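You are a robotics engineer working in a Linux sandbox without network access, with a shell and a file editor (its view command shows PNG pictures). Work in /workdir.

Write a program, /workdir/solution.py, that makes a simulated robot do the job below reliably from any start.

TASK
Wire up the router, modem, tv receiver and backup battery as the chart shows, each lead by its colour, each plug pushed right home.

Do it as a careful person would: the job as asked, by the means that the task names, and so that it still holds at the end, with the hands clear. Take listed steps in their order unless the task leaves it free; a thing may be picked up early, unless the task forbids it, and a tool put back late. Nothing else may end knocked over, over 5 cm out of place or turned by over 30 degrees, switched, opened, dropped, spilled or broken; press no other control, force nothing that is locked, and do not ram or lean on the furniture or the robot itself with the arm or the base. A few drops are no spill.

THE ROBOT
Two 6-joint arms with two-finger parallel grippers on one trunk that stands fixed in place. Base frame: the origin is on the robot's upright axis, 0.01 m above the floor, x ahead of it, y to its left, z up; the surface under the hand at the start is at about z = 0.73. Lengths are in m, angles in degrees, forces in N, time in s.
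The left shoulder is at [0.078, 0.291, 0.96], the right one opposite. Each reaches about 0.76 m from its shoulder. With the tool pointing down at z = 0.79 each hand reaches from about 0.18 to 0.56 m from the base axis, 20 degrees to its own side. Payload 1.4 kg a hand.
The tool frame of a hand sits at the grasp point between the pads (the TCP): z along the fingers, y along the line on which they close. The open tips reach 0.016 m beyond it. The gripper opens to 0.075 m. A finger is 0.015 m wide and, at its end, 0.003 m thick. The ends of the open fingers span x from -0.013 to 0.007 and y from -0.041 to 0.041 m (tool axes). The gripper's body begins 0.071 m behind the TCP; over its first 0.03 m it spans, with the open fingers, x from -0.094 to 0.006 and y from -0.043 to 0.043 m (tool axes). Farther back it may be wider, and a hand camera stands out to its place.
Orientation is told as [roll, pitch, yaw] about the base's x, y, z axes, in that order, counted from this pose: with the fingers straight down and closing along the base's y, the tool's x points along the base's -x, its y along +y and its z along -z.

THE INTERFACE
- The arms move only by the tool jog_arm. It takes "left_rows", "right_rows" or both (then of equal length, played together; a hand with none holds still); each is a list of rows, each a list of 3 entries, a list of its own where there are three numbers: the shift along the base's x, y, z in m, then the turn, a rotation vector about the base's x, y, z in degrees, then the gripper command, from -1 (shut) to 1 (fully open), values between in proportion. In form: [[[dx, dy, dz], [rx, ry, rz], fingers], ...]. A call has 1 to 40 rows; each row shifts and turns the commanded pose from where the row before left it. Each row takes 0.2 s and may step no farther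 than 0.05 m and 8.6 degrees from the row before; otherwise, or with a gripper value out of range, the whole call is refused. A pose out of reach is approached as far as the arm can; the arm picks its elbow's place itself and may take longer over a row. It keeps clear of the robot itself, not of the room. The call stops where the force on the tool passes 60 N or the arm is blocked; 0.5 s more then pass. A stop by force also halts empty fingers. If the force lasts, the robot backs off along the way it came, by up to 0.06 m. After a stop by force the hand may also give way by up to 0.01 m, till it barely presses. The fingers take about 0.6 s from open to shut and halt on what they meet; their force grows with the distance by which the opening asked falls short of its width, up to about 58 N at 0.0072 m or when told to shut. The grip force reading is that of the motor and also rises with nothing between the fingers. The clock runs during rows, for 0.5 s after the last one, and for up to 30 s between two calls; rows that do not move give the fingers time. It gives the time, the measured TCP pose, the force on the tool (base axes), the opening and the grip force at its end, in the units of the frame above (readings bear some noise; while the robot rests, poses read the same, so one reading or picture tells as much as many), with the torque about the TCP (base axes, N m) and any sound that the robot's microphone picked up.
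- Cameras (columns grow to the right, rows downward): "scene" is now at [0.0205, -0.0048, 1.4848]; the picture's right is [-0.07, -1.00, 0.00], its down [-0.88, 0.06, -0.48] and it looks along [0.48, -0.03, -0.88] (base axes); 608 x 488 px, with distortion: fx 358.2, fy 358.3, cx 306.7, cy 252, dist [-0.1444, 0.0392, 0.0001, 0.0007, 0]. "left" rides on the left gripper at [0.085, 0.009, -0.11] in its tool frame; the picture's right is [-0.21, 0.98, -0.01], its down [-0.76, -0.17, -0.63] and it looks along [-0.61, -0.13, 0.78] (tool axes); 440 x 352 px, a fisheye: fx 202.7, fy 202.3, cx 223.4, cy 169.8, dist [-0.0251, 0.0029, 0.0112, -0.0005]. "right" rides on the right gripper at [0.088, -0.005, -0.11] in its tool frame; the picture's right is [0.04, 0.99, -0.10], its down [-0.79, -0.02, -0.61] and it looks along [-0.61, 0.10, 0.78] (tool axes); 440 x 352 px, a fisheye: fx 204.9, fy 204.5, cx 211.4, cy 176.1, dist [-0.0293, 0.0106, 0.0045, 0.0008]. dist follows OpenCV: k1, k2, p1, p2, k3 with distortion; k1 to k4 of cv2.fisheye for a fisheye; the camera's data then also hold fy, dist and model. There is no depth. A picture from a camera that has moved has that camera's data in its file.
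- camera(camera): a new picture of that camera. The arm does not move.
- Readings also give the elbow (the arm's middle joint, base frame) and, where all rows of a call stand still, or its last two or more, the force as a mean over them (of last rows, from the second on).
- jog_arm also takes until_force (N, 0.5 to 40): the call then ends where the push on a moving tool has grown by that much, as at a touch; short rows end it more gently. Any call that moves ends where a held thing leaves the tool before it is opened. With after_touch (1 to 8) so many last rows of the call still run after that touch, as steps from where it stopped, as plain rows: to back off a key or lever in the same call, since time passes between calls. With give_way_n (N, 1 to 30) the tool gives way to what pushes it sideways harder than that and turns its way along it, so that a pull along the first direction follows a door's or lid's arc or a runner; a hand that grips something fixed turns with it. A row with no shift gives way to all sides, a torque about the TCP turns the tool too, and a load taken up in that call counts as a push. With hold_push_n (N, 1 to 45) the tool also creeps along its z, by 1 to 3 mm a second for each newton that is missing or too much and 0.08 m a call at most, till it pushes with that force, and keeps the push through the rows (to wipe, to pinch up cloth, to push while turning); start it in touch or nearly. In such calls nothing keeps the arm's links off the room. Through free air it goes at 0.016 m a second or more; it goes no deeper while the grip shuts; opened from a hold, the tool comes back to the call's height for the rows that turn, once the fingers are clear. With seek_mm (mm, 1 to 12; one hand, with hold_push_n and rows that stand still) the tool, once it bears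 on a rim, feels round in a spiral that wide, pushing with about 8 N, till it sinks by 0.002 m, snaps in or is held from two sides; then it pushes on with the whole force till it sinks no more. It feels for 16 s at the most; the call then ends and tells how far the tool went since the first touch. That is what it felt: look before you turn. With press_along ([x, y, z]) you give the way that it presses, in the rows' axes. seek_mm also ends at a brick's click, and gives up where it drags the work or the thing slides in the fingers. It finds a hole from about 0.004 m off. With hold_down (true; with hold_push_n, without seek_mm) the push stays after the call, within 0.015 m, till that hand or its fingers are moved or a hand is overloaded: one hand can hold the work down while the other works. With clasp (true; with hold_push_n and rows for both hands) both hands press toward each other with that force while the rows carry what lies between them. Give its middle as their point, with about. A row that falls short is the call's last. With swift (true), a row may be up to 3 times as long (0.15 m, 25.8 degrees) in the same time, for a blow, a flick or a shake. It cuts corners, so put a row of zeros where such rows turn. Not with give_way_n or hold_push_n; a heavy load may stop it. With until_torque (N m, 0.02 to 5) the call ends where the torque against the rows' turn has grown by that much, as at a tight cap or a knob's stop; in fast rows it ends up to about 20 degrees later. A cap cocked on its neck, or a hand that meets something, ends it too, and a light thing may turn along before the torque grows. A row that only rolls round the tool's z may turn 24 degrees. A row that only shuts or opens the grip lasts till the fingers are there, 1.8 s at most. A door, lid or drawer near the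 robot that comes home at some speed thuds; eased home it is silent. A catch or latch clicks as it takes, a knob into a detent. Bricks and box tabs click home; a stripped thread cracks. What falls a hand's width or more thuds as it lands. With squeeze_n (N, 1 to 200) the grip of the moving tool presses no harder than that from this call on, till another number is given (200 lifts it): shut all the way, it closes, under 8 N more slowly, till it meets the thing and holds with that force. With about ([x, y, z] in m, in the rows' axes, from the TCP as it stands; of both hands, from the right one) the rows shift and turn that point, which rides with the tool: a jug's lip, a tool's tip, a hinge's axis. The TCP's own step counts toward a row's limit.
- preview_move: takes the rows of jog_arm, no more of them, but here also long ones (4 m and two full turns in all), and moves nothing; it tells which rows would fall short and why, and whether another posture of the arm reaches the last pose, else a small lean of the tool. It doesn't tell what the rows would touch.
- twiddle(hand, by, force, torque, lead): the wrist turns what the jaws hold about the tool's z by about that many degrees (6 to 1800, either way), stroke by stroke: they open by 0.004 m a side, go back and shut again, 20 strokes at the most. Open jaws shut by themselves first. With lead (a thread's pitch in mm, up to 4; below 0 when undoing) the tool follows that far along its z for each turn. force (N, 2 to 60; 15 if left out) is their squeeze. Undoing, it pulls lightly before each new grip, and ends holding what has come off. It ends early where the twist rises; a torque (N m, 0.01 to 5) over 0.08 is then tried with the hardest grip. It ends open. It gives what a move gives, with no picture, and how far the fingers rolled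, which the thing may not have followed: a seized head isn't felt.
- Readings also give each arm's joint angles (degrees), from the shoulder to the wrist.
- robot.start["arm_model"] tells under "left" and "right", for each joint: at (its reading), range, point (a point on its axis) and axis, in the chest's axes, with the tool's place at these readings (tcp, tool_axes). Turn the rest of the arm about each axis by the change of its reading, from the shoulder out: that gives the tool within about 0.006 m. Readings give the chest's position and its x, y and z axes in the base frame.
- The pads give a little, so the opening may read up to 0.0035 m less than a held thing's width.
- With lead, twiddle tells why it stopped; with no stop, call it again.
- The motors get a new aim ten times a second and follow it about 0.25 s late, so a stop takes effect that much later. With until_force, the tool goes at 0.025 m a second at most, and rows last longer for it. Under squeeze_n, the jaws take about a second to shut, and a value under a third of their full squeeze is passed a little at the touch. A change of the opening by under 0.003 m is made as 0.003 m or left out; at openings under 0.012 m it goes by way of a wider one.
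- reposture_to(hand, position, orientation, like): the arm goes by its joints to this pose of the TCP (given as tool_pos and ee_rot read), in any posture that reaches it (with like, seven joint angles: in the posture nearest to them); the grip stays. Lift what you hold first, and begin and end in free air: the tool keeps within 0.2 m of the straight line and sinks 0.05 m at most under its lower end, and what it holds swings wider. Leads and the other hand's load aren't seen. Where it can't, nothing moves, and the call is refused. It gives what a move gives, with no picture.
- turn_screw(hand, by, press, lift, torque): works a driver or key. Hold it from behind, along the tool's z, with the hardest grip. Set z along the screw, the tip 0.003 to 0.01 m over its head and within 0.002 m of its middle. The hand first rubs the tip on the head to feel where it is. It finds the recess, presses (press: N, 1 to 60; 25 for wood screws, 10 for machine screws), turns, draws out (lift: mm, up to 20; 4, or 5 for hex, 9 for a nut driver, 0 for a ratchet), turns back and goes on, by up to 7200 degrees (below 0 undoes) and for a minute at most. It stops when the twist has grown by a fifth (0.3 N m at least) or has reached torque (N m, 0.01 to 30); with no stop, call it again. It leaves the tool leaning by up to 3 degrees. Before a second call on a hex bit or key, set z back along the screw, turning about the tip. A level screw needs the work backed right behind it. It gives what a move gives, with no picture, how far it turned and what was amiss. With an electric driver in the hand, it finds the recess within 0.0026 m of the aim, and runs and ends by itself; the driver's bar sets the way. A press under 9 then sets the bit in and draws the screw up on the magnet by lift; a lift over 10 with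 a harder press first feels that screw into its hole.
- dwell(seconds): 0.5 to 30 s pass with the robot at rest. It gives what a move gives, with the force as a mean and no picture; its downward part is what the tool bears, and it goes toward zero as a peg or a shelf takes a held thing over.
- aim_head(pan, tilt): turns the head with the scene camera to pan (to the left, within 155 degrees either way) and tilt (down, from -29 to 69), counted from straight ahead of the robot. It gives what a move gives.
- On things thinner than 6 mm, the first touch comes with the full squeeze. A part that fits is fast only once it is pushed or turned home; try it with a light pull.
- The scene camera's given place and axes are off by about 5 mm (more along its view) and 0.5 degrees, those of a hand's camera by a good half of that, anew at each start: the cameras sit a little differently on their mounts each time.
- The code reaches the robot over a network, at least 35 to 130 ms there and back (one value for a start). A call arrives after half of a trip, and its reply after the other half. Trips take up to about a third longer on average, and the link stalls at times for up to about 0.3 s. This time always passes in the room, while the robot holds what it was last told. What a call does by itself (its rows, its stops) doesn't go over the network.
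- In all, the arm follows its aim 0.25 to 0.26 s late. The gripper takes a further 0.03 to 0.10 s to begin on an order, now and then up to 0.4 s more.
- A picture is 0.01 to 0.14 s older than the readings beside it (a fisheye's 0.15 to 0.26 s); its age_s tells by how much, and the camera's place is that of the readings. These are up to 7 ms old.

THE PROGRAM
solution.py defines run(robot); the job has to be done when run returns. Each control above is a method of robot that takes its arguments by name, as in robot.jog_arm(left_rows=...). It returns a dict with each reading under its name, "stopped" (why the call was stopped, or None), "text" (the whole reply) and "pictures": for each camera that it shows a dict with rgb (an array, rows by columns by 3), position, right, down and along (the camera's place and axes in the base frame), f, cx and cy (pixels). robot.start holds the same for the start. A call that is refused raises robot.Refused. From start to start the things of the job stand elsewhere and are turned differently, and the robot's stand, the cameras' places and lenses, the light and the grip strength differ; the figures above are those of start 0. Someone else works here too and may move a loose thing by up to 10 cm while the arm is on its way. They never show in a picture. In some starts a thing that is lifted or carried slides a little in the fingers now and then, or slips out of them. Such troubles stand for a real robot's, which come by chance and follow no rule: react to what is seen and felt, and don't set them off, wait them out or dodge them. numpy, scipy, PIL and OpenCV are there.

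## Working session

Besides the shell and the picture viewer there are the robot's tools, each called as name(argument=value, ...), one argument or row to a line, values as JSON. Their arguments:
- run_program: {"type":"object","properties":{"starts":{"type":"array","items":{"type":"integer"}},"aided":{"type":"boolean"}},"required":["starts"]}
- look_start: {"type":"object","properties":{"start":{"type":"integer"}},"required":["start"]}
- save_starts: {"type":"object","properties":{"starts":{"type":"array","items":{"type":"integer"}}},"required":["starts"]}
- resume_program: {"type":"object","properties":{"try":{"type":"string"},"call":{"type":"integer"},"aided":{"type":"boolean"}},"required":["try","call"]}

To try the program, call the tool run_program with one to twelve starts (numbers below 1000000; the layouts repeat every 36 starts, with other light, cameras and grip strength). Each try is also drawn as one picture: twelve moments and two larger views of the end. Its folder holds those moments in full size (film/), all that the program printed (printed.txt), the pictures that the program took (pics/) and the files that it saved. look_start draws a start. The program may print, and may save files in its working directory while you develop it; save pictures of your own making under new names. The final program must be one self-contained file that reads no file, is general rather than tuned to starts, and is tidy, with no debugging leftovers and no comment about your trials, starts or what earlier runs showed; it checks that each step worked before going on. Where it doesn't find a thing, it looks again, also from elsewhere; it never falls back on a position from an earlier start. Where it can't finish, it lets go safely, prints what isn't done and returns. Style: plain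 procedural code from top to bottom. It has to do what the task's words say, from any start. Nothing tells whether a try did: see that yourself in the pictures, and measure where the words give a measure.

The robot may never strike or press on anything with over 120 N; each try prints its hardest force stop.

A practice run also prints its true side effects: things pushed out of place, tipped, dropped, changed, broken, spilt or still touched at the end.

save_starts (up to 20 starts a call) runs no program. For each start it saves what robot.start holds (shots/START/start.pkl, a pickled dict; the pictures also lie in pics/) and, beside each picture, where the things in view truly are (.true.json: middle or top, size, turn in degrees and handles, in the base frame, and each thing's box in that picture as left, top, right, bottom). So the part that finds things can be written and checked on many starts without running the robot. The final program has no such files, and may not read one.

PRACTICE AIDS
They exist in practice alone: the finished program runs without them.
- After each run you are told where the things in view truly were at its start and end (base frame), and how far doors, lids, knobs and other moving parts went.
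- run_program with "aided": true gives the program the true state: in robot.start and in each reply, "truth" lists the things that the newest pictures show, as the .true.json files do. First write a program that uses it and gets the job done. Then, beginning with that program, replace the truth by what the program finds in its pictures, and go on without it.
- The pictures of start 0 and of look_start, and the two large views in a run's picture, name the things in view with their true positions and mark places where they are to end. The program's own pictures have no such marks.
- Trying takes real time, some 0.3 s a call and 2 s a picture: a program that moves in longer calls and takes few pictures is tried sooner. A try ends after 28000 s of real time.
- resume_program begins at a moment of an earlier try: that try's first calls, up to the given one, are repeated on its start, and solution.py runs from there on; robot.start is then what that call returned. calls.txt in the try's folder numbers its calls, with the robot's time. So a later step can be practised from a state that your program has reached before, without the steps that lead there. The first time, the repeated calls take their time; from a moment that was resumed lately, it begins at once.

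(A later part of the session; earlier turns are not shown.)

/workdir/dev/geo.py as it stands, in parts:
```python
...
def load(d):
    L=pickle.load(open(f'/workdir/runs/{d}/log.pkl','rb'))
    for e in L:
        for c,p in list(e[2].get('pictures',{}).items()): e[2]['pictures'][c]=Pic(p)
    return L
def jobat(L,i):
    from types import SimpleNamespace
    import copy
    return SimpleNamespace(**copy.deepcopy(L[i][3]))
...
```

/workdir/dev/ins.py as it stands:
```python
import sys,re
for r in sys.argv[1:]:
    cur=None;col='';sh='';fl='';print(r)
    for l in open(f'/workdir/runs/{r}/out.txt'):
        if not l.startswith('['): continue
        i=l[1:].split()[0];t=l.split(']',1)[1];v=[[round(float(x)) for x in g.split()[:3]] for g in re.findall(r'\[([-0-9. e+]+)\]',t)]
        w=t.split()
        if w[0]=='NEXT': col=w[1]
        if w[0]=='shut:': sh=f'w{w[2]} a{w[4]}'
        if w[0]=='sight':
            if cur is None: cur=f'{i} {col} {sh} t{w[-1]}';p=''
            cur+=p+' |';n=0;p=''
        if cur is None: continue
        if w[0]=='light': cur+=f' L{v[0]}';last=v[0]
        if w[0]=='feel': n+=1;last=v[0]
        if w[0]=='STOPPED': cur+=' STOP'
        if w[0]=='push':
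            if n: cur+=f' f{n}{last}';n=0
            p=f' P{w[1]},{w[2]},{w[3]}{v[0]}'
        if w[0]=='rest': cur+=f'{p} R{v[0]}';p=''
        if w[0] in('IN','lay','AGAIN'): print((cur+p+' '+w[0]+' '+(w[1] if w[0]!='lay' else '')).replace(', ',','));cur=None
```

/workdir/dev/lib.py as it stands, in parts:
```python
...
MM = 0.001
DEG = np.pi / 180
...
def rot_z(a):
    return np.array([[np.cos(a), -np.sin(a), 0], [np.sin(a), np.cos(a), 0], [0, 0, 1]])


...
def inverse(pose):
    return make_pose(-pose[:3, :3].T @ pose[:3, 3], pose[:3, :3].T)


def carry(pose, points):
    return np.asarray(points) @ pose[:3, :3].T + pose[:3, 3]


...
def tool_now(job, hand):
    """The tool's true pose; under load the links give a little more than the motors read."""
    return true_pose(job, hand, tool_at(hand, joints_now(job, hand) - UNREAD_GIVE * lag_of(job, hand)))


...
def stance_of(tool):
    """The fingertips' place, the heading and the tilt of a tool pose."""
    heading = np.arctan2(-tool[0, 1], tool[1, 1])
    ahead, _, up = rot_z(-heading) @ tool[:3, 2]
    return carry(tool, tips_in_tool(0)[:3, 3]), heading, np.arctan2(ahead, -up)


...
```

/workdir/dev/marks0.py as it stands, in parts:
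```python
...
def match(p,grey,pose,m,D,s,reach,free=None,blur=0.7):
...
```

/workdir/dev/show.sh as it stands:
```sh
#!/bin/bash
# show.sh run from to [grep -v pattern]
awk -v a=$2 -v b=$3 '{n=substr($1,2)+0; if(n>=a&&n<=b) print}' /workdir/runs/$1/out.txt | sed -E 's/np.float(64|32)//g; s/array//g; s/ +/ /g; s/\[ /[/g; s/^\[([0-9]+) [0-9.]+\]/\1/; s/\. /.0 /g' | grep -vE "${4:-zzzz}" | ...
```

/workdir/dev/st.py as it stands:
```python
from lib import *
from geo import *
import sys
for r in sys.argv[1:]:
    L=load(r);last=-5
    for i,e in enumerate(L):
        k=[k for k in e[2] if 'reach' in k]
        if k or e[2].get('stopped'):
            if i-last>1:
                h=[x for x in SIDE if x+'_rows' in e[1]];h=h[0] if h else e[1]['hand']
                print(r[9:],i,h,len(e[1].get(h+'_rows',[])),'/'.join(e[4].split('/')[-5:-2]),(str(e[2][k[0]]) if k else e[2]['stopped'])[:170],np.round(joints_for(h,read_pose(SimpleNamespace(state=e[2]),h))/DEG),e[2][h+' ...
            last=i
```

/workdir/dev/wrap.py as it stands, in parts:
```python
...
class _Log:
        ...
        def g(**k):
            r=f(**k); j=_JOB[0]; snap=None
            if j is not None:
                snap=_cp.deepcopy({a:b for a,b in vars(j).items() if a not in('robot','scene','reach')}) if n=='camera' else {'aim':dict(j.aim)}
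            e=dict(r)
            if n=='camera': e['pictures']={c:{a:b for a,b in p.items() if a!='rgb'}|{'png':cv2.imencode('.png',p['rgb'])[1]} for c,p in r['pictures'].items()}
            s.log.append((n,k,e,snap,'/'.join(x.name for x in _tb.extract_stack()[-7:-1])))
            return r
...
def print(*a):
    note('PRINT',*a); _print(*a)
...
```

View /workdir/runs/030_start43/film.png

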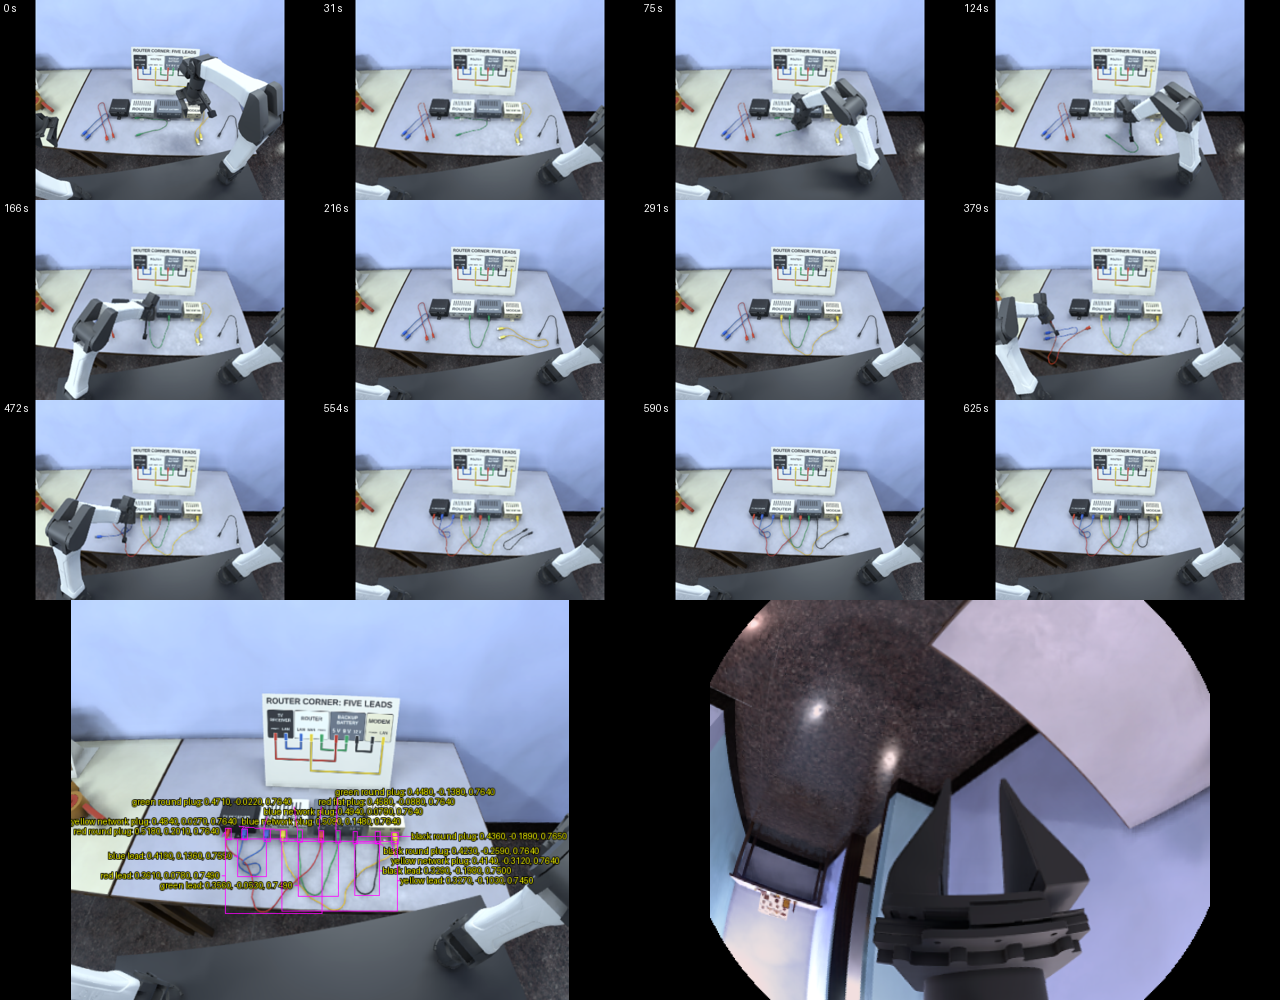

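```bash
cd /workdir/dev; export OMP_NUM_THREADS=1; cat hs.py; rm -f /tmp/m.png; python3 hs.py 030_start37 83-153 030_start42 446-554; W=170 ./show.sh 030_start37 83 170 'push|feel' | cut -c1-170
```

```text
from lib import *
from geo import *
import sys
ims=[]
for a in sys.argv[1:]:
    if '_' in a: r=a;L=load(r);continue
    lo,hi=(a.split('-')*2)[:2]
    for i,pic in pics(L,'scene'):
        if not int(lo)<=i<=int(hi) or L[i][3] is None or 'head' not in L[i][3]: continue
        job=jobat(L,i);c=.0026
        g=np.stack(np.meshgrid(np.arange(.2,-.32,-c),np.arange(.6,-.6,-c),[.006],indexing='ij'),-1)[:,:,0]
        im=sample(pic['rgb'],project(pic,job.head,g));im=np.uint8(np.clip(im*(150/np.median(im)),0,255));cv2.putText(im,r[9:]+':'+str(i),(3,14),0,.5,(255,0,255));ims.append(np.pad(im,((1,1),(1,1),(0,0))))
n=min(4,len(ims));ims+=[ims[0]*0]*(-len(ims)%n)
save('/tmp/m.png',np.vstack([np.hstack(ims[i:i+n]) for i in range(0,len(ims),n)]))
83 TURN yellow [-77.0 -197.] 126 ('right', -3, 15, 57)
85 see lead [15.4 -397.6] 158 score 0.96 crowd 0.08
88 down: floor -3.8 miss [1.85 0.46 0.0 ] F[1.8 -0.4 -5.7] w17.8 T[0.586, -0.455, 0.736] 41.0 90
89 shut: width 4.1 ahead 5.0 z -3.8 F[1.7 -0.2 -5.6] w2.9 T[0.586, -0.455, 0.736] 41.0 90
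90 out at [-74.28 -47.42] 68 h 400 cost 2.2
97 NEXT yellow network [-54.0 -168.] 97 0.77 L 121 to MODEM LAN 1
97 grip ('right', 'FINAL')
99 see network [-54.8 -165.7] 99 score 0.79 crowd 0.0
102 down: floor -1.3 miss [3.5 1.63 0.0 ] F[0.5 1.2 -4.2] w25.1 T[0.441, -0.132, 0.736] 18.0 90
105 down: floor -1.2 miss [1.7 0.87 0.0 ] F[0.3 1.2 -3.9] w25.1 T[0.441, -0.132, 0.736] 18.0 90
106 shut: width 14.0 ahead 11.5 z -1.4 F[0.7 1.3 -4.1] w12.0 T[0.439, -0.132, 0.736] 18.0 90
109 sight [-1.06 -0.07 0.26 -0.07 -0.05 -0.01] nose [-7.65 0.94 7.65] F[2.9 0.2 -4.7] w12.0 T[0.477, -0.219, 0.764] -79.0 92
112 touch [2.6 -0.3 -1.7]
113 light [6.6 -1.3 0.8]
116 heard snap
118 rest [17.8 -0.3 -0.2] F[-0.3 -0.1 1.0 ] w11.8 T[0.502, -0.215, 0.756] -80.0 90
118 IN True MODEM LAN yellow network right off [4.9 -0.3 -0.2]
123 NEXT yellow None [-224.0 -264.] 180 0 L 40 to ROUTER WAN 0
123 HAUL ('right', 0.03, ((2.3307177199325535), ([-0.08, -0.37, 0.0 ]), (0.17453292519943295)))
125 see lead [-194.6 -258.2] -169 score 1.0 crowd 0.0
128 down: floor 1.6 miss [2.2 0.08 0.01] F[3.3 0.6 -15.1] w17.6 T[0.502, -0.215, 0.756] -80.0 90
129 shut: width 4.1 ahead 1.0 z 1.3 F[3.1 0.4 -14.4] w2.9 T[0.502, -0.215, 0.756] -80.0 90
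137 NEXT yellow None [-224.0 -316.] 198 0 L 41 to ROUTER WAN 1
137 HAUL ('right', 0.03, ((1.9583750389717456), ([-0.08, -0.4 , 0.0 ]), (0.3490658503988659)))
139 see lead [-198.3 -298.3] -166 score 0.43 crowd 0.27
141 down: floor 1.7 miss [2.17 0.53 0.01] F[3.3 0.1 -15.2] w19.0 T[0.502, -0.215, 0.756] -78.0 90
142 shut: width 1.0 ahead 0.8 z 1.4 F[3.1 -0.1 -14.7] w0.0 T[0.502, -0.215, 0.756] -78.0 90
148 NEXT yellow None [-226.0 -308.] 195 0 L 40 to ROUTER WAN 2
148 HAUL ('right', 0.04, ((2.1875900278485765), ([-0.08, -0.37, 0.0 ]), (0.3490658503988659)))
150 see lead [-187.5 -296.1] 178 score 0.0 crowd 0.17
153 NEXT yellow None [-226.0 -308.] 195 0 L 41 to ROUTER WAN 3
153 HAUL ('right', 0.06, ((2.4041421779186507), ([-0.08, -0.35, 0.0 ]), (0.3490658503988659)))
155 see lead [-169.0 -288.4] 175 score 0.0 crowd 0.15
158 NEXT yellow None [-225.0 -310.] 202 0 L 41 to ROUTER WAN 4
158 HAUL ('right', 0.08, ((2.583395681389445), ([-0.08, -0.32, 0.0 ]), (0.3490658503988659)))
160 see lead [-149.9 -282.6] 178 score 0.0 crowd 0.0
163 NEXT yellow None [-225.0 -308.] 200 0 L 41 to ROUTER WAN 5
163 HAUL ('right', 0.1, ((2.7088228858362187), ([-0.08, -0.3 , 0.0 ]), (0.17453292519943295)))
165 see lead [-130.3 -275.9] 167 score 0.0 crowd 0.0
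168 TURN red [-37.0 259.] -160 ('left', -3, 15, 37)
170 see lead [165.6 355.1] -164 score 0.97 crowd 0.04
```

View /tmp/m.png

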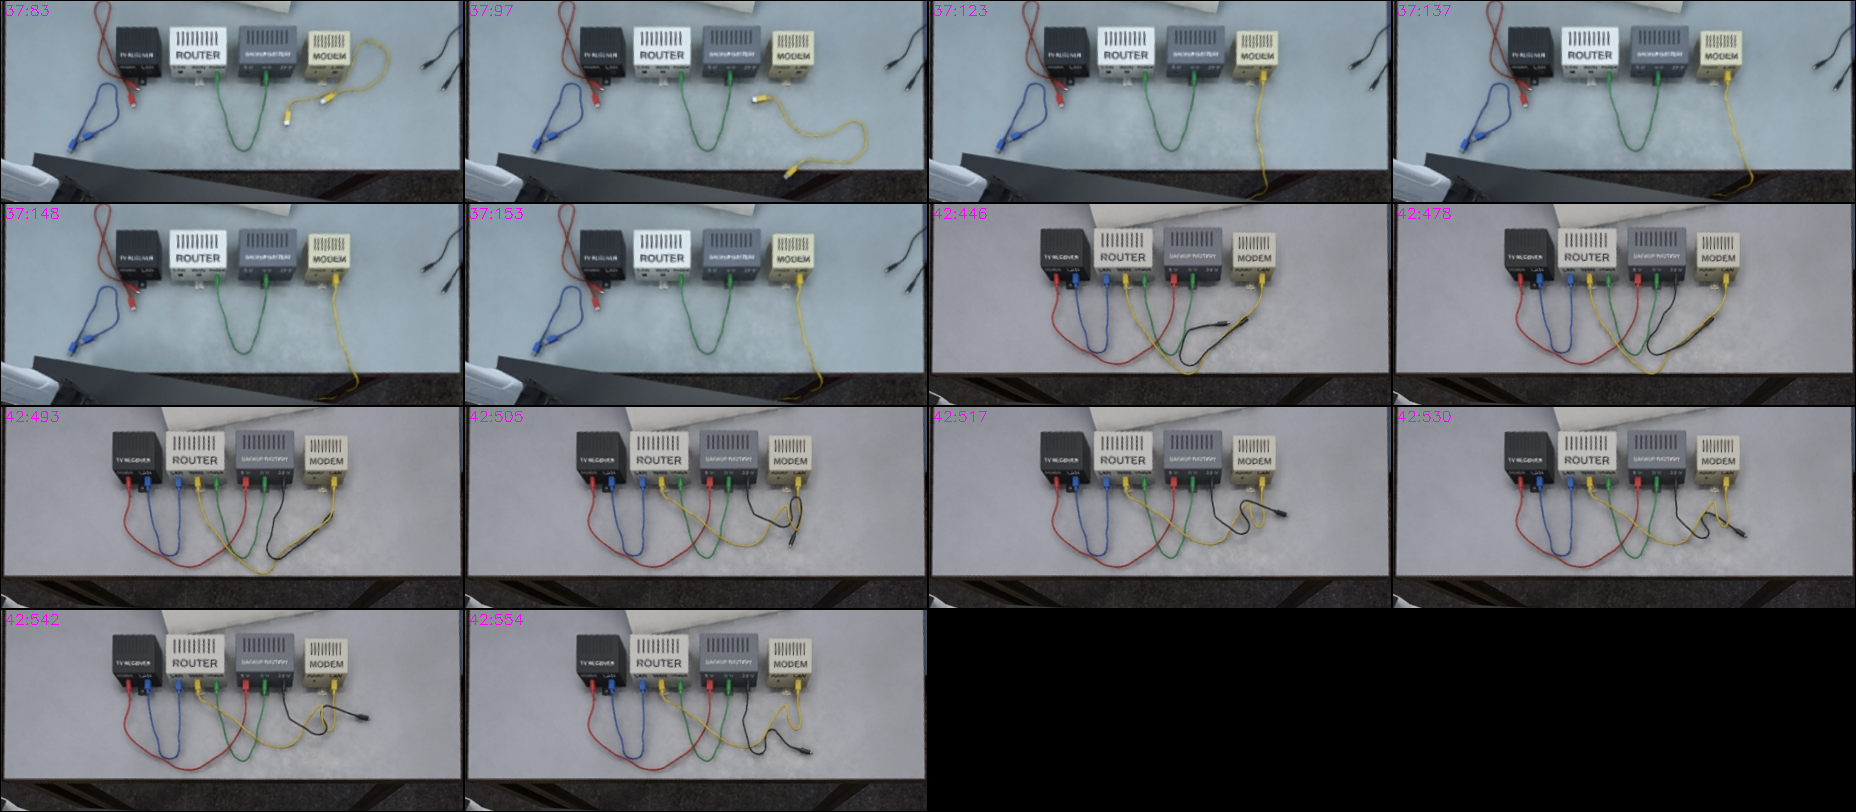

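```bash
cd /workdir/dev; export OMP_NUM_THREADS=1; cat all.py geo.py; rm -f /tmp/m.png; python3 all.py 030_start37 123 161 right; python3 - <<'E'
from lib import *
from geo import *
L=load('030_start37')
job=jobat(L,125)
for i in range(125,148):
    n,k,e,s,w=L[i]
    job.state=e
    if s: job.aim=s['aim']
    p,h,t=stance_of(tool_now(job,'right'))
    print(i,n,len(k.get('right_rows',[])),w[-40:],(p/MM).round(),round(h/DEG),round(t/DEG),e['right_grip_width'],e.get('heard'),e['stopped'],[(t['centre']) for t in e.get('truth',[]) if 'yellow' in t['name']])
E
```

```text
from geo import *
import sys
r=sys.argv[1];a,b=int(sys.argv[2]),int(sys.argv[3]);cams=sys.argv[4:] or ['scene','left','right']
L=load(r);ims=[]
for i,e in enumerate(L):
    if a<=i<=b and e[0]=='camera':
        for c,p in e[2]['pictures'].items():
            if c in cams:
                im=cv2.resize(p['rgb'],(440,352),interpolation=cv2.INTER_AREA);cv2.putText(im,str(i),(3,14),0,.5,(255,0,255));ims.append(im)
ims+=[ims[0]*0]*(-len(ims)%4)
save('/tmp/m.png',np.vstack([np.hstack(ims[i:i+4]) for i in range(0,len(ims),4)]))
import numpy as np, cv2, pickle, json
from scipy.spatial.transform import Rotation as Rot
np.set_printoptions(precision=4,suppress=True,linewidth=200)
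class Pic(dict):
    def __missing__(s,k):
        if k!='rgb': raise KeyError(k)
        return cv2.imdecode(s['png'],1)
def load(d):
    L=pickle.load(open(f'/workdir/runs/{d}/log.pkl','rb'))
    for e in L:
        for c,p in list(e[2].get('pictures',{}).items()): e[2]['pictures'][c]=Pic(p)
    return L
def jobat(L,i):
    from types import SimpleNamespace
    import copy
    return SimpleNamespace(**copy.deepcopy(L[i][3]))
def pics(L,cam): return [(i,e[2]['pictures'][cam]) for i,e in enumerate(L) if cam in e[2].get('pictures',{})]
def campose(p): return np.array([p['right'],p['down'],p['along']]).T,np.array(p['position'])
def lens(p,X):
    x,y,z=X[...,0],X[...,1],X[...,2];k=p['dist']
    if p['model']=='fisheye':
        r=np.hypot(x,y)+1e-12;t=np.arctan2(r,z);t2=t*t
        s=t*(1+t2*(k[0]+t2*(k[1]+t2*(k[2]+t2*k[3]))))/r
        u,v=x*s,y*s
    else:
        x=x/z;y=y/z;r2=x*x+y*y;s=1+r2*(k[0]+r2*(k[1]+r2*k[4]))
        u=x*s+2*k[2]*x*y+k[3]*(r2+2*x*x);v=y*s+k[2]*(r2+2*y*y)+2*k[3]*x*y
    return np.stack([p['f']*u+p['cx'],p['fy']*v+p['cy']],-1)
def proj(p,P,pose=None):
    R,t=pose or campose(p); return lens(p,(np.asarray(P)-t)@R)
def ortho(p,o,du,dv,w,h,pose=None):
    P=np.array(o)+np.arange(w)[None,:,None]*np.array(du)+np.arange(h)[:,None,None]*np.array(dv)
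    uv=proj(p,P,pose).astype(np.float32)
    return cv2.remap(p['rgb'],uv[...,0],uv[...,1],cv2.INTER_CUBIC)
def save(f,im): cv2.imwrite(f,im[...,::-1] if im.ndim==3 else im)Traceback (most recent call last):
  File "<stdin>", line 9, in <module>
  File "/workdir/dev/lib.py", line 411, in tool_now
    return true_pose(job, hand, tool_at(hand, joints_now(job, hand) - UNREAD_GIVE * lag_of(job, hand)))
                                              ~~~~~~~~~~^^^^^^^^^^^
  File "/workdir/dev/lib.py", line 415, in joints_now
    return joints_for(hand, read_pose(job, hand))
                            ~~~~~~~~~^^^^^^^^^^^
  File "/workdir/dev/lib.py", line 405, in read_pose
    axes = Rotation.from_euler("xyz", job.state[hand + "_ee_rot"], degrees=True).as_matrix()
                                      ~~~~~~~~~^^^^^^^^^^^^^^^^^^
KeyError: 'right_ee_rot'
```

View /tmp/m.png

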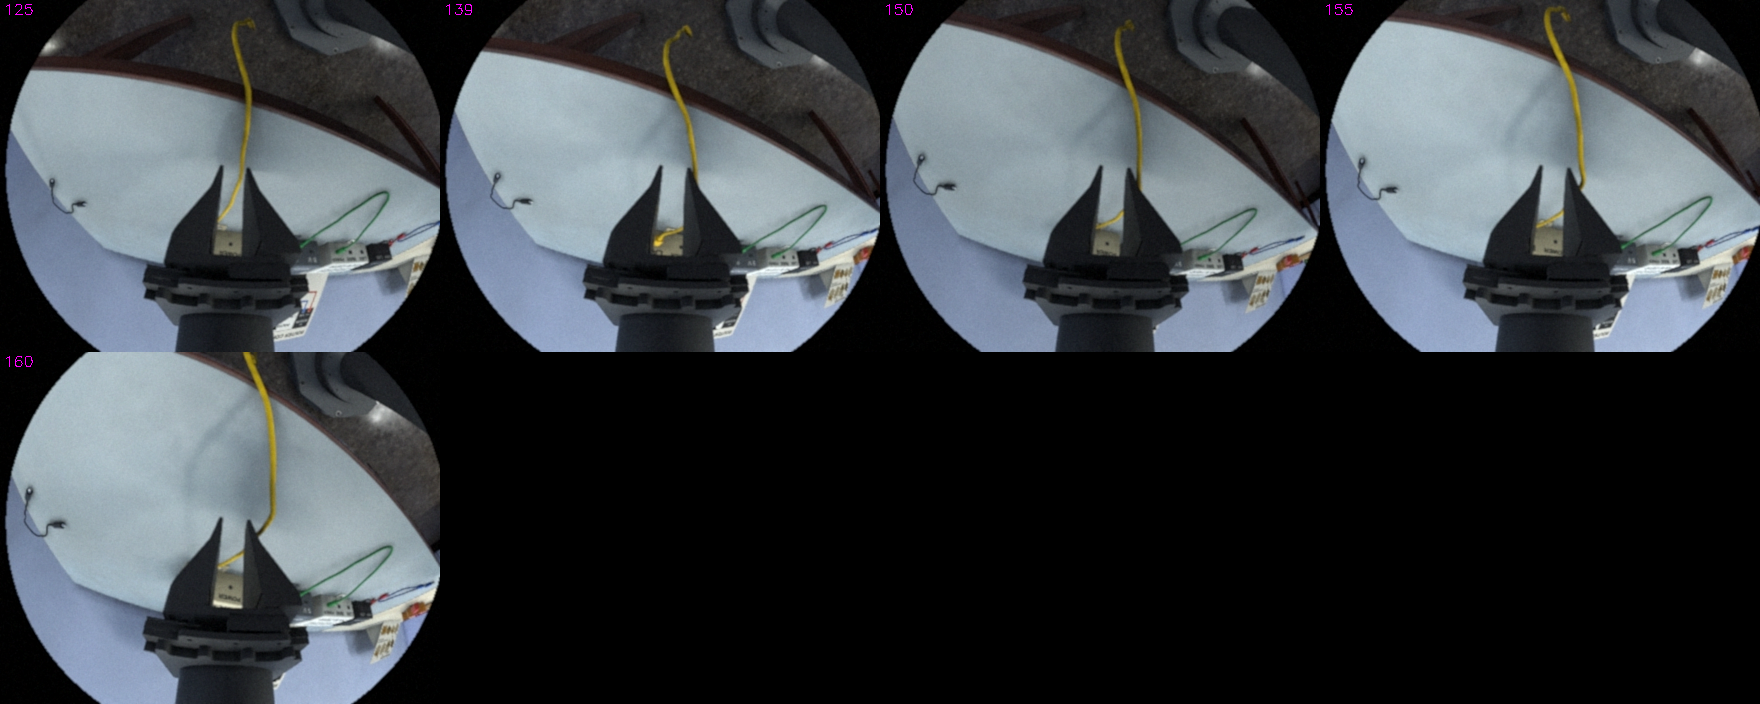

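```bash
cd /workdir/dev; export OMP_NUM_THREADS=1; cat > tn.py <<'E'
from lib import *
from geo import *
import sys,re
for r in sys.argv[1:]:
    L=load(r);txt=open(f'/workdir/runs/{r}/out.txt').read().splitlines()
    for ln in txt:
        m=re.match(r'\[(\d+) [\d.]+\] TURN (\w+) .*\((.*)\)',ln)
        if m: col=m[2];i0=int(m[1]);g=m[3]
        m=re.match(r'\[(\d+) [\d.]+\] +out at \[.*\] (-?\d+) h (\d+)',ln)
        if not m: continue
        job=jobat(L,i0);hd=int(m[2])*DEG;hand=g.split("'")[1];out=f'{r[9:]}:{i0} {col[:3]} {g[1]}{g[7:]} hd {m[2]}'
        idx=[i for i in range(int(m[1])+1,int(m[1])+8) if 'swing_over' in L[i][4] and 'let_go' not in L[i][4]]
        nxt=next(i for i in range(idx[-1],len(L)) if L[i][0]=='camera')
        for i in idx[-2:]+[nxt]:
            n,k,e,s,w=L[i]
            if n!='camera':
                job.state=e;job.aim=s['aim'];p,h,t=stance_of(tool_now(job,hand))
            P=[carry(inverse(job.row),t['centre']) for t in e.get('truth',[]) if t['name'].startswith(col) and 'plug' in t['name']]
            f=lambda v:'('+','.join(str(int(round(x/MM))) for x in v)+')'
            if i==idx[-2]: out+=f' top{f(p)} hang '+''.join(f(np.r_[((q-p)@rot_z(hd))[:2],q[2]]) for q in P)
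            elif i==idx[-1]: out+=f' end{f(p[:2])}'
            else: out+=' plugs '+''.join(f(q[:2]) for q in P)
        print(out)
E
python3 tn.py 030_start37 030_start42 030_start43 030_start44
```

```text
37:83 yel r, -3, 15, 57 hd 68 top(-89,-44,416) hang (40,36,248)(-107,-75,13) end(-235,-404) plugs (-244,-242)(-54,-165)
37:168 red l -3, 15, 37 hd -76 top(-107,71,366) hang (29,-6,41)(-17,-11,133) end(-186,401) plugs (-97,166)(-153,168)
37:229 blu l -3, 15, 39 hd 40 top(-70,169,263) hang (32,37,41)(74,43,120) end(-172,16) plugs (-79,165)(-71,144)
37:310 bla r, -6, 33, 15 hd 52 top(-60,-50,338) hang (-43,-69,54)(-21,54,300) end(-186,-306) plugs (-59,-110)(-225,-316)
37:326 bla r, -3, 15, 39 hd 49 top(-68,-69,267) hang (-49,-54,73)(6,36,123) end(-230,-254) plugs (-100,-152)(-146,-111)
42:32 gre l -3, 15, 36 hd 42 top(-65,36,266) hang (-15,5,44)(40,27,129) end(-176,-129) plugs (-76,2)(-66,-21)
42:117 red l -3, 33, 104 hd 69 top(-82,316,369) hang (-8,47,207)(-32,-16,24) end(-212,-4) plugs (-149,160)(-107,211)
42:213 yel r, -3, 42, 90 hd -72 top(-75,-327,400) hang (60,-28,218)(-5,-8,26) end(-158,36) plugs (-90,-172)(-98,-225)
42:286 blu l -3, 15, 32 hd 48 top(-65,219,255) hang (23,24,50)(54,50,128) end(-178,48) plugs (-98,197)(-81,167)
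42:431 bla r, -3, 42, 80 hd -45 top(-63,-271,297) hang (5,-23,47)(48,-52,241) end(-182,-71) plugs (-111,-224)(-117,-169)
43:34 gre r, 0, 15, 37 hd 54 top(-94,87,250) hang (45,27,99)(2,7,34) end(-223,-117) plugs (-128,43)(-101,35)
43:101 yel r, -3, 15, 23 hd 77 top(-86,-109,355) hang (6,-38,43)(53,-2,85) end(-161,-427) plugs (-135,-172)(-80,-165)
43:162 red l -3, 33, 27 hd -67 top(-74,98,357) hang (36,-46,130)(6,5,29) end(-183,407) plugs (-56,166)(-76,141)
43:292 bla r, -3, 15, 28 hd -49 top(-70,-345,258) hang (45,-34,115)(-11,-4,46) end(-178,-176) plugs (-88,-314)(-108,-344)
44:34 gre r, 0, 15, 28 hd 52 top(-67,-16,251) hang (30,37,27)(68,15,94) end(-180,-206) plugs (-87,-26)(-62,-63)
44:106 red l -3, 15, 34 hd -69 top(-80,71,384) hang (-83,49,45)(92,-36,175) end(-213,401) plugs (-102,162)(-148,183)
44:173 yel r, -3, 33, 30 hd 70 top(-126,-101,339) hang (32,45,78)(-89,-33,15) end(-234,-400) plugs (-169,-123)(-133,-168)
44:254 blu l -3, 15, 31 hd 43 top(-67,198,266) hang (65,46,133)(17,30,38) end(-196,44) plugs (-91,154)(-94,181)
44:324 bla r, -3, 15, 34 hd -51 top(-75,-182,265) hang (54,-19,137)(5,-6,52) end(-152,4) plugs (-60,-107)(-79,-150)
```

```bash
cd /workdir/dev; export OMP_NUM_THREADS=1; python3 ins.py 030_start37 030_start42 030_start43 030_start44 | cut -c1-150; python3 st.py 030_start37 030_start42 030_start43 030_start44 | cut -c1-200
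```

```text
030_start37
43 green w11.5 a10.5 t91 | L[6,-2,1] P10,0,0[13,-3,-1] R[13,0,-1] IN True
68 green w11.6 a9.4 t91 | L[5,-2,1] P10,1,0[13,-4,-1] R[12,1,-1] IN True
109 yellow w14.0 a11.5 t92 | L[7,-1,1] P14,0,0[16,-3,-1] R[18,0,0] IN True
190 red w11.5 a8.0 t92 | L[0,1,-2] P10,0,0[7,3,0] R[7,0,1] IN True
214 red w16.2 a6.9 t91 | L[2,1,-1] P14,2,0[10,1,-2] R[10,0,0] IN True
263 blue w14.0 a10.1 t90 | L[7,0,0] P14,0,0[18,1,-1] R[18,-2,0] IN True
285 blue w14.0 a6.7 t91 | L[5,1,0] P14,1,0[15,1,-3] R[15,-1,-1] IN True
348 black w11.5 a9.7 t91 | L[4,-1,0] P14,1,0[11,-5,-2] R[12,-1,-1] IN True
373 black w11.6 a7.7 t96 | L[5,-1,1] P18,-3,0[6,-2,0] | L[6,-1,2] | L[7,-2,2] STOP P18,-3,0[0,5,0] lay 
441 black w11.6 a7.9 t96 | L[5,1,0] P18,-3,0[5,-1,-1] | L[5,-2,0] f30[5,-6,-1] P14,3,0[13,-7,-4] R[13,-2,-4] IN True
030_start42
66 green w11.4 a9.7 t91 | L[3,1,-1] P22,-3,0[11,3,0] R[12,1,1] IN True
97 green w11.8 a9.9 t91 | L[5,0,1] P30,0,-3[14,4,-2] R[13,-1,0] IN True
140 red w15.7 a9.4 t91 | L[2,1,-1] P22,-1,0[10,4,-1] R[9,-1,0] IN True
170 red w11.4 a9.0 t91 | L[3,0,-1] P18,1,0[8,-3,0] R[10,0,1] IN True
237 yellow w13.9 a9.8 t91 | L[5,-1,-1] P22,-1,0[16,-4,-1] R[16,0,-1] IN True
267 yellow w13.9 a11.9 t91 | L[4,0,-1] P26,1,3[14,3,-1] R[16,-1,1] IN True
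314 blue w13.9 a11.9 t91 | L[5,0,-1] P22,-3,0[15,1,0] R[16,0,1] IN True
340 blue w13.9 a9.7 t91 | L[4,1,-1] STOP STOP P18,-3,0[-12,0,3] | L[3,2,-1] f30[3,4,-1] STOP STOP STOP P18,-3,0[-15,-1,0] | L[5,-1,-2] STOP P10,1,0[15
459 black w11.4 a7.8 t93 | L[5,3,0] P22,-2,0[13,7,-2] R[12,2,-1] IN True
030_start43
58 green w12.0 a12.1 t91 | L[4,0,0] P22,-2,0[12,-2,-1] R[12,0,0] IN True
85 green w12.0 a12.6 t91 | L[6,0,1] P14,0,0[13,4,-1] R[13,-1,0] IN True
124 yellow w14.6 a13.5 t91 | L[9,0,2] P14,1,0[21,0,-2] R[23,-1,-2] IN True
147 yellow w14.3 a13.2 t91 | L[6,1,2] P10,1,0[20,-2,-1] R[19,0,-1] IN True
202 red w12.0 a13.2 t89 | L[8,1,2] P22,-3,0[16,2,0] R[17,1,0] IN True
231 red w16.2 a12.0 t90 | L[8,1,2] P18,0,0[17,6,-1] R[16,-1,-1] IN True
257 blue w14.2 a12.9 t92 | L[7,2,3] P10,1,0[19,2,-1] R[19,-2,-1] IN True
279 blue w14.2 a13.9 t92 | L[7,0,0] P10,1,0[18,1,-2] R[19,-1,-1] IN True
313 black w12.0 a13.3 t91 | L[5,1,0] P18,1,0[12,-1,-2] R[12,2,-1] IN True
337 black w12.0 a13.9 t92 | L[5,0,0] P18,2,0[11,0,-1] R[13,0,-2] IN True
030_start44
59 green w11.3 a13.0 t90 | L[8,0,2] P22,-2,0[18,-6,0] R[16,0,0] IN True
88 green w11.3 a11.9 t90 | L[5,0,2] P22,-3,0[14,-4,0] R[14,0,0] IN True
128 red w11.3 a11.3 t92 | L[5,0,0] STOP P22,0,0[13,1,-4] R[14,0,-1] IN True
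155 red w16.2 a10.5 t91 | L[4,-1,0] P18,2,0[13,0,-2] R[11,-1,0] IN True
210 yellow w14.1 a12.1 t93 | L[9,-1,3] P18,2,0[20,4,-3] R[22,2,-3] IN True
238 yellow w14.1 a8.0 t90 | L[9,0,3] P14,0,0[22,-5,-1] R[21,0,-1] IN True
289 blue w14.1 a10.9 t91 | L[7,0,0] P10,1,0[18,-1,-2] R[18,-1,-1] IN True
310 blue w14.3 a12.0 t91 | L[7,0,1] P14,1,0[18,0,-2] R[18,-1,-1] IN True
350 black w11.3 a12.3 t91 | L[4,-1,-1] P18,1,0[9,-1,-2] R[11,0,-2] IN True
376 black w11.3 a11.9 t90 | L[4,-1,1] P18,1,0[10,-3,-1] R[11,0,-1] IN True
37 423 right 10 start_plug/push/ease stopped in row 10 (right hand): the arm was blocked; the commanded pose is now the measured one [ 31.  35.  26. -98.  -9. -16.] [0.459, -0.0804, 0.7748]
42 350 left 4 start_plug/push/ease stopped in row 4 (left hand): the arm was blocked; the commanded pose is now the measured one [  7.  32.  30. -92.  -4.  -5.] [0.4683, 0.3402, 0.7651]
42 394 left 3 start_plug/push/ease stopped in row 3 (left hand): the arm was blocked; the commanded pose is now the measured one [  5.  33.  30. -93.   1.   1.] [0.4722, 0.3372, 0.764]
42 396 left 2 start_plug/push/ease stopped in row 2 (left hand): the arm was blocked; the commanded pose is now the measured one [  6.  32.  31. -93.  -3.  -5.] [0.4662, 0.3408, 0.7627]
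42 409 left 4 start_plug/push/ease stopped in row 4 (left hand): the arm was blocked; the commanded pose is now the measured one [  5.  32.  32. -97.  -2.  -3.] [0.4695, 0.336, 0.7606]
44 140 left 8 plug_in/push_home/press stopped in row 1 (left hand): the arm was blocked; the commanded pose is now the measured one [-16.  31.  27. -87.   8.  12.] [0.4648, 0.2013, 0.7806]
```

```bash
cd /workdir/dev; export OMP_NUM_THREADS=1; W=150 ./show.sh 030_start42 332 418 'feel' | cut -c1-150;  W=150 ./show.sh 030_start37 364 460 'feel' | cut -c1-150; rm -f /tmp/m.png; python3 all.py 030_start37 364 470 right scene
```

```text
332 NEXT blue network [-76.0 218.] 40 0.84 L 75 to TV RECEIVER LAN 0
332 grip ('left', 'FINAL')
334 see network [-75.2 218.0 ] 40 score 0.84 crowd 0.0
336 down: floor 1.1 miss [0.08 0.14 0.02] F[4.3 1.7 -9.5] w25.5 T[0.435, 0.34, 0.737] -48.0 90
337 shut: width 13.9 ahead 9.7 z 1.1 F[3.8 1.4 -9.2] w12.2 T[0.436, 0.34, 0.738] -47.0 90
340 sight [-0.6 1.81 0.11 0.01 0.02 0.23] nose [-9.5 0.19 8.73] F[3.0 -0.1 -5.7] w12.2 T[0.48, 0.338, 0.766] -86.0 91
343 touch [3.9 1.4 -1.5]
344 light [3.7 1.2 -1.4]
345 push 6 0 0 [3.3 -1.1 -2.2 -0.1 0.8 -0.2] 10 F[8.6 -0.5 -3.4] w12.2 T[0.493, 0.34, 0.757] -87.0 89
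346 push 10 0 0 [3.2 -0.3 -2.0 -0.1 0.7 0.4] 16 F[12.9 1.3 -2.6] w12.2 T[0.493, 0.34, 0.757] -86.0 89
347 push 13 -4 0 [2.9 0.1 -2.2 -0.1 -3.0 0.2] 21 F[13.9 0.6 2.8] w12.2 T[0.493, 0.34, 0.755] -86.0 93
348 push 15 0 3 [2.6 -1.0 -2.4 -0.8 0.2 3.0 ] 22 F[15.9 0.2 0.3] w12.2 T[0.494, 0.339, 0.756] -83.0 90
349 push 16 3 0 [2.2 1.5 -2.7 -0.2 3.4 1.0 ] 24 F[16.7 2.1 1.4] w12.2 T[0.493, 0.34, 0.758] -86.0 87
350 STOPPED left stopped in row 4 (left hand): the arm was blocked; the commanded pose is now the measured one {}
350 push 17 0 -3 [-10.2 -1.0 -4.9 -1.3 3.6 -2.5] 0 F[0.0 0.0 0.] w12.2 T[0.479, 0.34, 0.754] -89.0 86
351 STOPPED left stopped in row 19 (left hand): the arm was blocked; the commanded pose is now the measured one {}
351 push 18 -3 0 [-12.3 -0.1 3.0 0.0 -1.1 -0.3] 0 F[0.0 0.0 0.] w12.2 T[0.476, 0.339, 0.76] -87.0 91
355 sight [1.04 0.87 0.9 -0.02 -0.85 0.05] nose [-9.31 2.87 17.88] F[-6.7 -0.1 6.0 ] w12.2 T[0.48, 0.341, 0.775] -86.0 90
359 touch [3.3 0.7 -0.9]
360 light [2.9 1.9 -0.9]
391 push 6 0 0 [3.1 0.1 -1.4 -0.7 0.8 0.2] 9 F[8.5 -1.2 -3.8] w12.2 T[0.493, 0.341, 0.758] -86.0 90
392 push 10 0 0 [2.9 0.6 -1.9 -0.2 0.9 0.2] 15 F[12.3 0.3 -2.6] w12.2 T[0.493, 0.341, 0.758] -86.0 90
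393 push 13 -4 0 [2.7 0.7 -2.2 -0.6 -1.6 0.1] 23 F[16.8 -0.5 -0.1] w12.2 T[0.493, 0.341, 0.756] -86.0 92
394 STOPPED left stopped in row 3 (left hand): the arm was blocked; the commanded pose is now the measured one {}
394 push 15 0 3 [-7.9 0.9 -6.4 -0.2 3.9 3.4] 0 F[0.0 0.0 0.] w12.2 T[0.483, 0.339, 0.753] -83.0 87
395 push 16 3 0 [1.8 -0.5 -1.9 -1.2 0.7 0.3] 22 F[14.7 -0.8 4.1] w12.2 T[0.493, 0.341, 0.758] -86.0 90
396 STOPPED left stopped in row 2 (left hand): the arm was blocked; the commanded pose is now the measured one {}
396 push 17 0 -3 [-13.8 1.3 -7.9 -0.4 4.4 -1.6] 0 F[0.0 0.0 0.] w12.2 T[0.477, 0.34, 0.752] -88.0 86
397 STOPPED left stopped in row 19 (left hand): the arm was blocked; the commanded pose is now the measured one {}
397 push 18 -3 0 [-14.9 -1.2 -0.1 -1.2 -0.9 -0.1] 0 F[0.0 0.0 0.] w12.2 T[0.476, 0.338, 0.757] -87.0 92
401 sight [1.04 -0.67 1.29 0.14 -0.34 -0.12] nose [-7.98 -1.39 14.92] F[-7.0 0.1 5.8] w12.2 T[0.481, 0.337, 0.772] -87.0 91
405 touch [4.0 -0.5 -2.3]
406 light [4.6 -1.1 -2.2]
407 push 6 0 0 [4.1 -0.2 -2.5 -0.2 0.5 0.0 ] 8 F[6.7 0.7 -1.4] w12.2 T[0.494, 0.338, 0.757] -87.0 89
408 push 10 0 0 [3.5 -0.9 -3.5 -0.2 0.7 -0.2] 16 F[11.6 0.4 -0.5] w12.2 T[0.494, 0.338, 0.757] -87.0 89
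409 STOPPED left stopped in row 4 (left hand): the arm was blocked; the commanded pose is now the measured one {}
409 push 13 -4 0 [-10.3 -1.1 -9.0 -0.2 1.8 -0.2] 0 F[0.0 0.0 0.] w12.2 T[0.48, 0.337, 0.75] -87.0 88
410 push 15 0 3 [8.9 2.4 -1.2 0.3 -3.8 3.2] 19 F[10.4 1.3 7.8] w12.2 T[0.5, 0.338, 0.757] -84.0 94
411 heard snap
411 push 10 1 0 [14.8 1.9 -2.0 -0.2 1.1 0.0 ] 12 F[8.4 0.2 0.1] w12.2 T[0.506, 0.339, 0.759] -87.0 89
413 rest [15.9 2.4 -0.8] F[-1.0 -0.0 1.6] w12.2 T[0.506, 0.339, 0.759] -87.0 89
413 IN True TV RECEIVER LAN blue network left off [2.7 2.4 -0.8]
418 TURN black [60.0 -434.] 175 ('right', -3, 42, 62)
364 NEXT black round [-146.0 -114.] 76 0.8 L 71 to BACKUP BATTERY 12 V 0
364 grip ('right', 'FINAL')
366 see round [-143.0 -103.5] 76 score 0.7 crowd 0.0
369 down: floor 1.8 miss [1.99 0.55 0.0 ] F[2.7 3.9 -9.4] w22.5 T[0.342, -0.093, 0.737] 175.0 95
370 shut: width 11.6 ahead 7.7 z 1.4 F[3.1 3.8 -9.9] w9.8 T[0.339, -0.092, 0.737] 175.0 95
373 sight [0.17 0.18 0.11 0.02 -1.16 -0.14] nose [-8.74 2.46 6.54] F[1.4 0.2 -2.3] w9.8 T[0.459, -0.091, 0.763] 99.0 96
376 touch [4.1 0.4 0.4]
377 light [4.6 -0.7 0.9]
378 push 6 0 0 [4.2 -1.8 0.4 0.0 0.3 -0.0 ] 6 F[6.1 0.5 -2.4] w9.8 T[0.471, -0.089, 0.758] 99.0 97
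379 push 10 0 0 [4.1 -2.3 0.5 -0.3 0.7 0.2] 13 F[10.8 2.0 -2.6] w9.8 T[0.471, -0.089, 0.758] 99.0 96
380 push 13 -4 0 [4.3 1.6 -0.3 0.3 -3.4 0.7] 16 F[10.3 2.5 3.5] w9.8 T[0.471, -0.086, 0.755] 98.0 101
381 push 15 0 3 [4.0 -2.5 -0.1 -1.3 -0.3 2.2] 16 F[15.4 -2.1 -2.8] w9.8 T[0.471, -0.087, 0.757] 101.0 99
382 push 16 3 0 [4.1 3.7 0.7 1.4 3.1 0.9] 20 F[15.3 4.2 -1.5] w9.8 T[0.47, -0.082, 0.76] 100.0 96
383 push 17 0 -3 [4.1 -8.7 -0.9 -1.6 1.0 -4.3] 18 F[17.7 -4.3 -3.6] w9.8 T[0.472, -0.091, 0.757] 94.0 100
384 push 18 -3 0 [5.9 -2.2 0.1 0.6 -2.5 0.7] 26 F[16.2 5.3 5.0 ] w9.8 T[0.472, -0.088, 0.756] 98.0 106
387 sight [0.1 0.72 0.58 -0.01 -1.04 -0.07] nose [-6.96 1.93 0.05] F[-2.5 -0.2 4.3] w9.8 T[0.459, -0.091, 0.757] 98.0 104
390 touch [5.5 -0.0 1.1]
391 light [6.4 -1.0 1.9]
412 sight [-0.18 0.57 0.64 0.01 -1.01 0.0 ] nose [-7.31 -12.13 -0.97] F[-1.4 0.4 3.5] w9.8 T[0.461, -0.105, 0.756] 98.0 103
415 touch [5.5 -1.1 0.5]
416 light [6.6 -1.9 1.8]
417 push 6 0 0 [6.0 -0.8 -1.3 0.3 0.6 0.4] 6 F[5.6 1.1 -1.9] w9.8 T[0.472, -0.088, 0.757] 98.0 103
418 push 10 0 0 [5.9 -2.4 -0.5 -0.0 0.7 -0.2] 15 F[11.9 1.4 -1.2] w9.8 T[0.472, -0.088, 0.757] 98.0 103
419 push 13 -4 0 [6.5 0.6 -0.8 0.6 -3.2 0.6] 18 F[10.7 2.6 5.1] w9.8 T[0.472, -0.086, 0.755] 98.0 107
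420 push 15 0 3 [5.9 -2.7 -1.2 -0.8 0.4 2.9] 18 F[15.9 -0.3 -1.7] w9.8 T[0.472, -0.087, 0.757] 101.0 104
421 push 16 3 0 [5.7 4.6 1.3 1.3 3.3 1.0 ] 23 F[16.9 4.8 -0.9] w9.8 T[0.47, -0.08, 0.761] 99.0 101
422 push 17 0 -3 [5.6 -10.4 -1.3 -2.9 1.1 -4.6] 18 F[17.9 -3.7 -4.9] w9.8 T[0.472, -0.092, 0.757] 94.0 104
423 STOPPED right stopped in row 10 (right hand): the arm was blocked; the commanded pose is now the measured one {}
423 push 18 -3 0 [0.5 4.8 -0.3 2.2 -0.2 2.2] 0 F[0.0 0.0 0.] w9.8 T[0.465, -0.085, 0.757] 100.0 107
426 lay at [-101.0 -150.] from 76 to 40 cost 0.5
427 laid F[0.8 0.3 -4.8] w9.8 T[0.404, -0.122, 0.744] 136.0 109
432 NEXT black round [-80.0 -132.] 41 0.78 L 71 to BACKUP BATTERY 12 V 1
432 grip ('right', 'FINAL')
434 see round [-75.5 -126.7] 43 score 0.84 crowd 0.0
437 down: floor 0.5 miss [1.0 0.47 0.02] F[3.7 2.1 -7.6] w22.8 T[0.41, -0.101, 0.737] 143.0 96
438 shut: width 11.6 ahead 7.9 z 0.5 F[3.7 1.5 -7.5] w9.8 T[0.407, -0.097, 0.737] 144.0 95
441 sight [-0.16 0.66 0.01 0.06 -1.23 -0.01] nose [-10.35 2.24 9.32] F[3.0 0.4 -4.8] w9.8 T[0.457, -0.091, 0.766] 101.0 96
444 touch [4.9 1.3 -0.8]
445 light [4.9 0.6 -0.5]
446 push 6 0 0 [4.6 -1.1 -0.8 -0.5 -0.1 -0.0 ] 6 F[6.9 0.0 -2.9] w9.8 T[0.471, -0.087, 0.756] 101.0 97
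447 push 10 0 0 [4.8 -1.9 -0.4 -0.3 0.3 0.1] 13 F[11.2 1.7 -2.4] w9.8 T[0.471, -0.087, 0.756] 101.0 96
448 push 13 -4 0 [5.3 -1.3 -0.6 -0.5 -3.4 0.1] 18 F[11.6 2.3 3.3] w9.8 T[0.471, -0.086, 0.754] 102.0 100
449 push 15 0 3 [4.6 -1.9 -1.8 -0.3 -0.0 2.9] 19 F[15.1 2.3 -1.4] w9.8 T[0.471, -0.087, 0.755] 104.0 97
450 push 16 3 0 [4.4 0.2 1.6 0.5 3.1 0.4] 23 F[17.7 3.4 -0.8] w9.8 T[0.471, -0.084, 0.76] 101.0 94
451 push 17 0 -3 [4.6 0.2 0.7 -0.3 1.4 -3.0 ] 20 F[18.4 0.1 -5.4] w9.8 T[0.47, -0.083, 0.759] 98.0 96
452 push 18 -3 0 [5.2 -0.7 -1.3 -0.7 -2.3 -0.2] 20 F[16.0 -0.2 1.4] w9.8 T[0.471, -0.084, 0.754] 101.0 100
455 sight [0.03 0.97 0.67 0.08 -1.23 -0.06] nose [-6.84 5.61 -2.52] F[-2.5 0.1 4.2] w9.8 T[0.46, -0.087, 0.754] 101.0 97
459 touch [4.4 -0.8 0.3]
460 light [4.8 -2.4 0.5]
```

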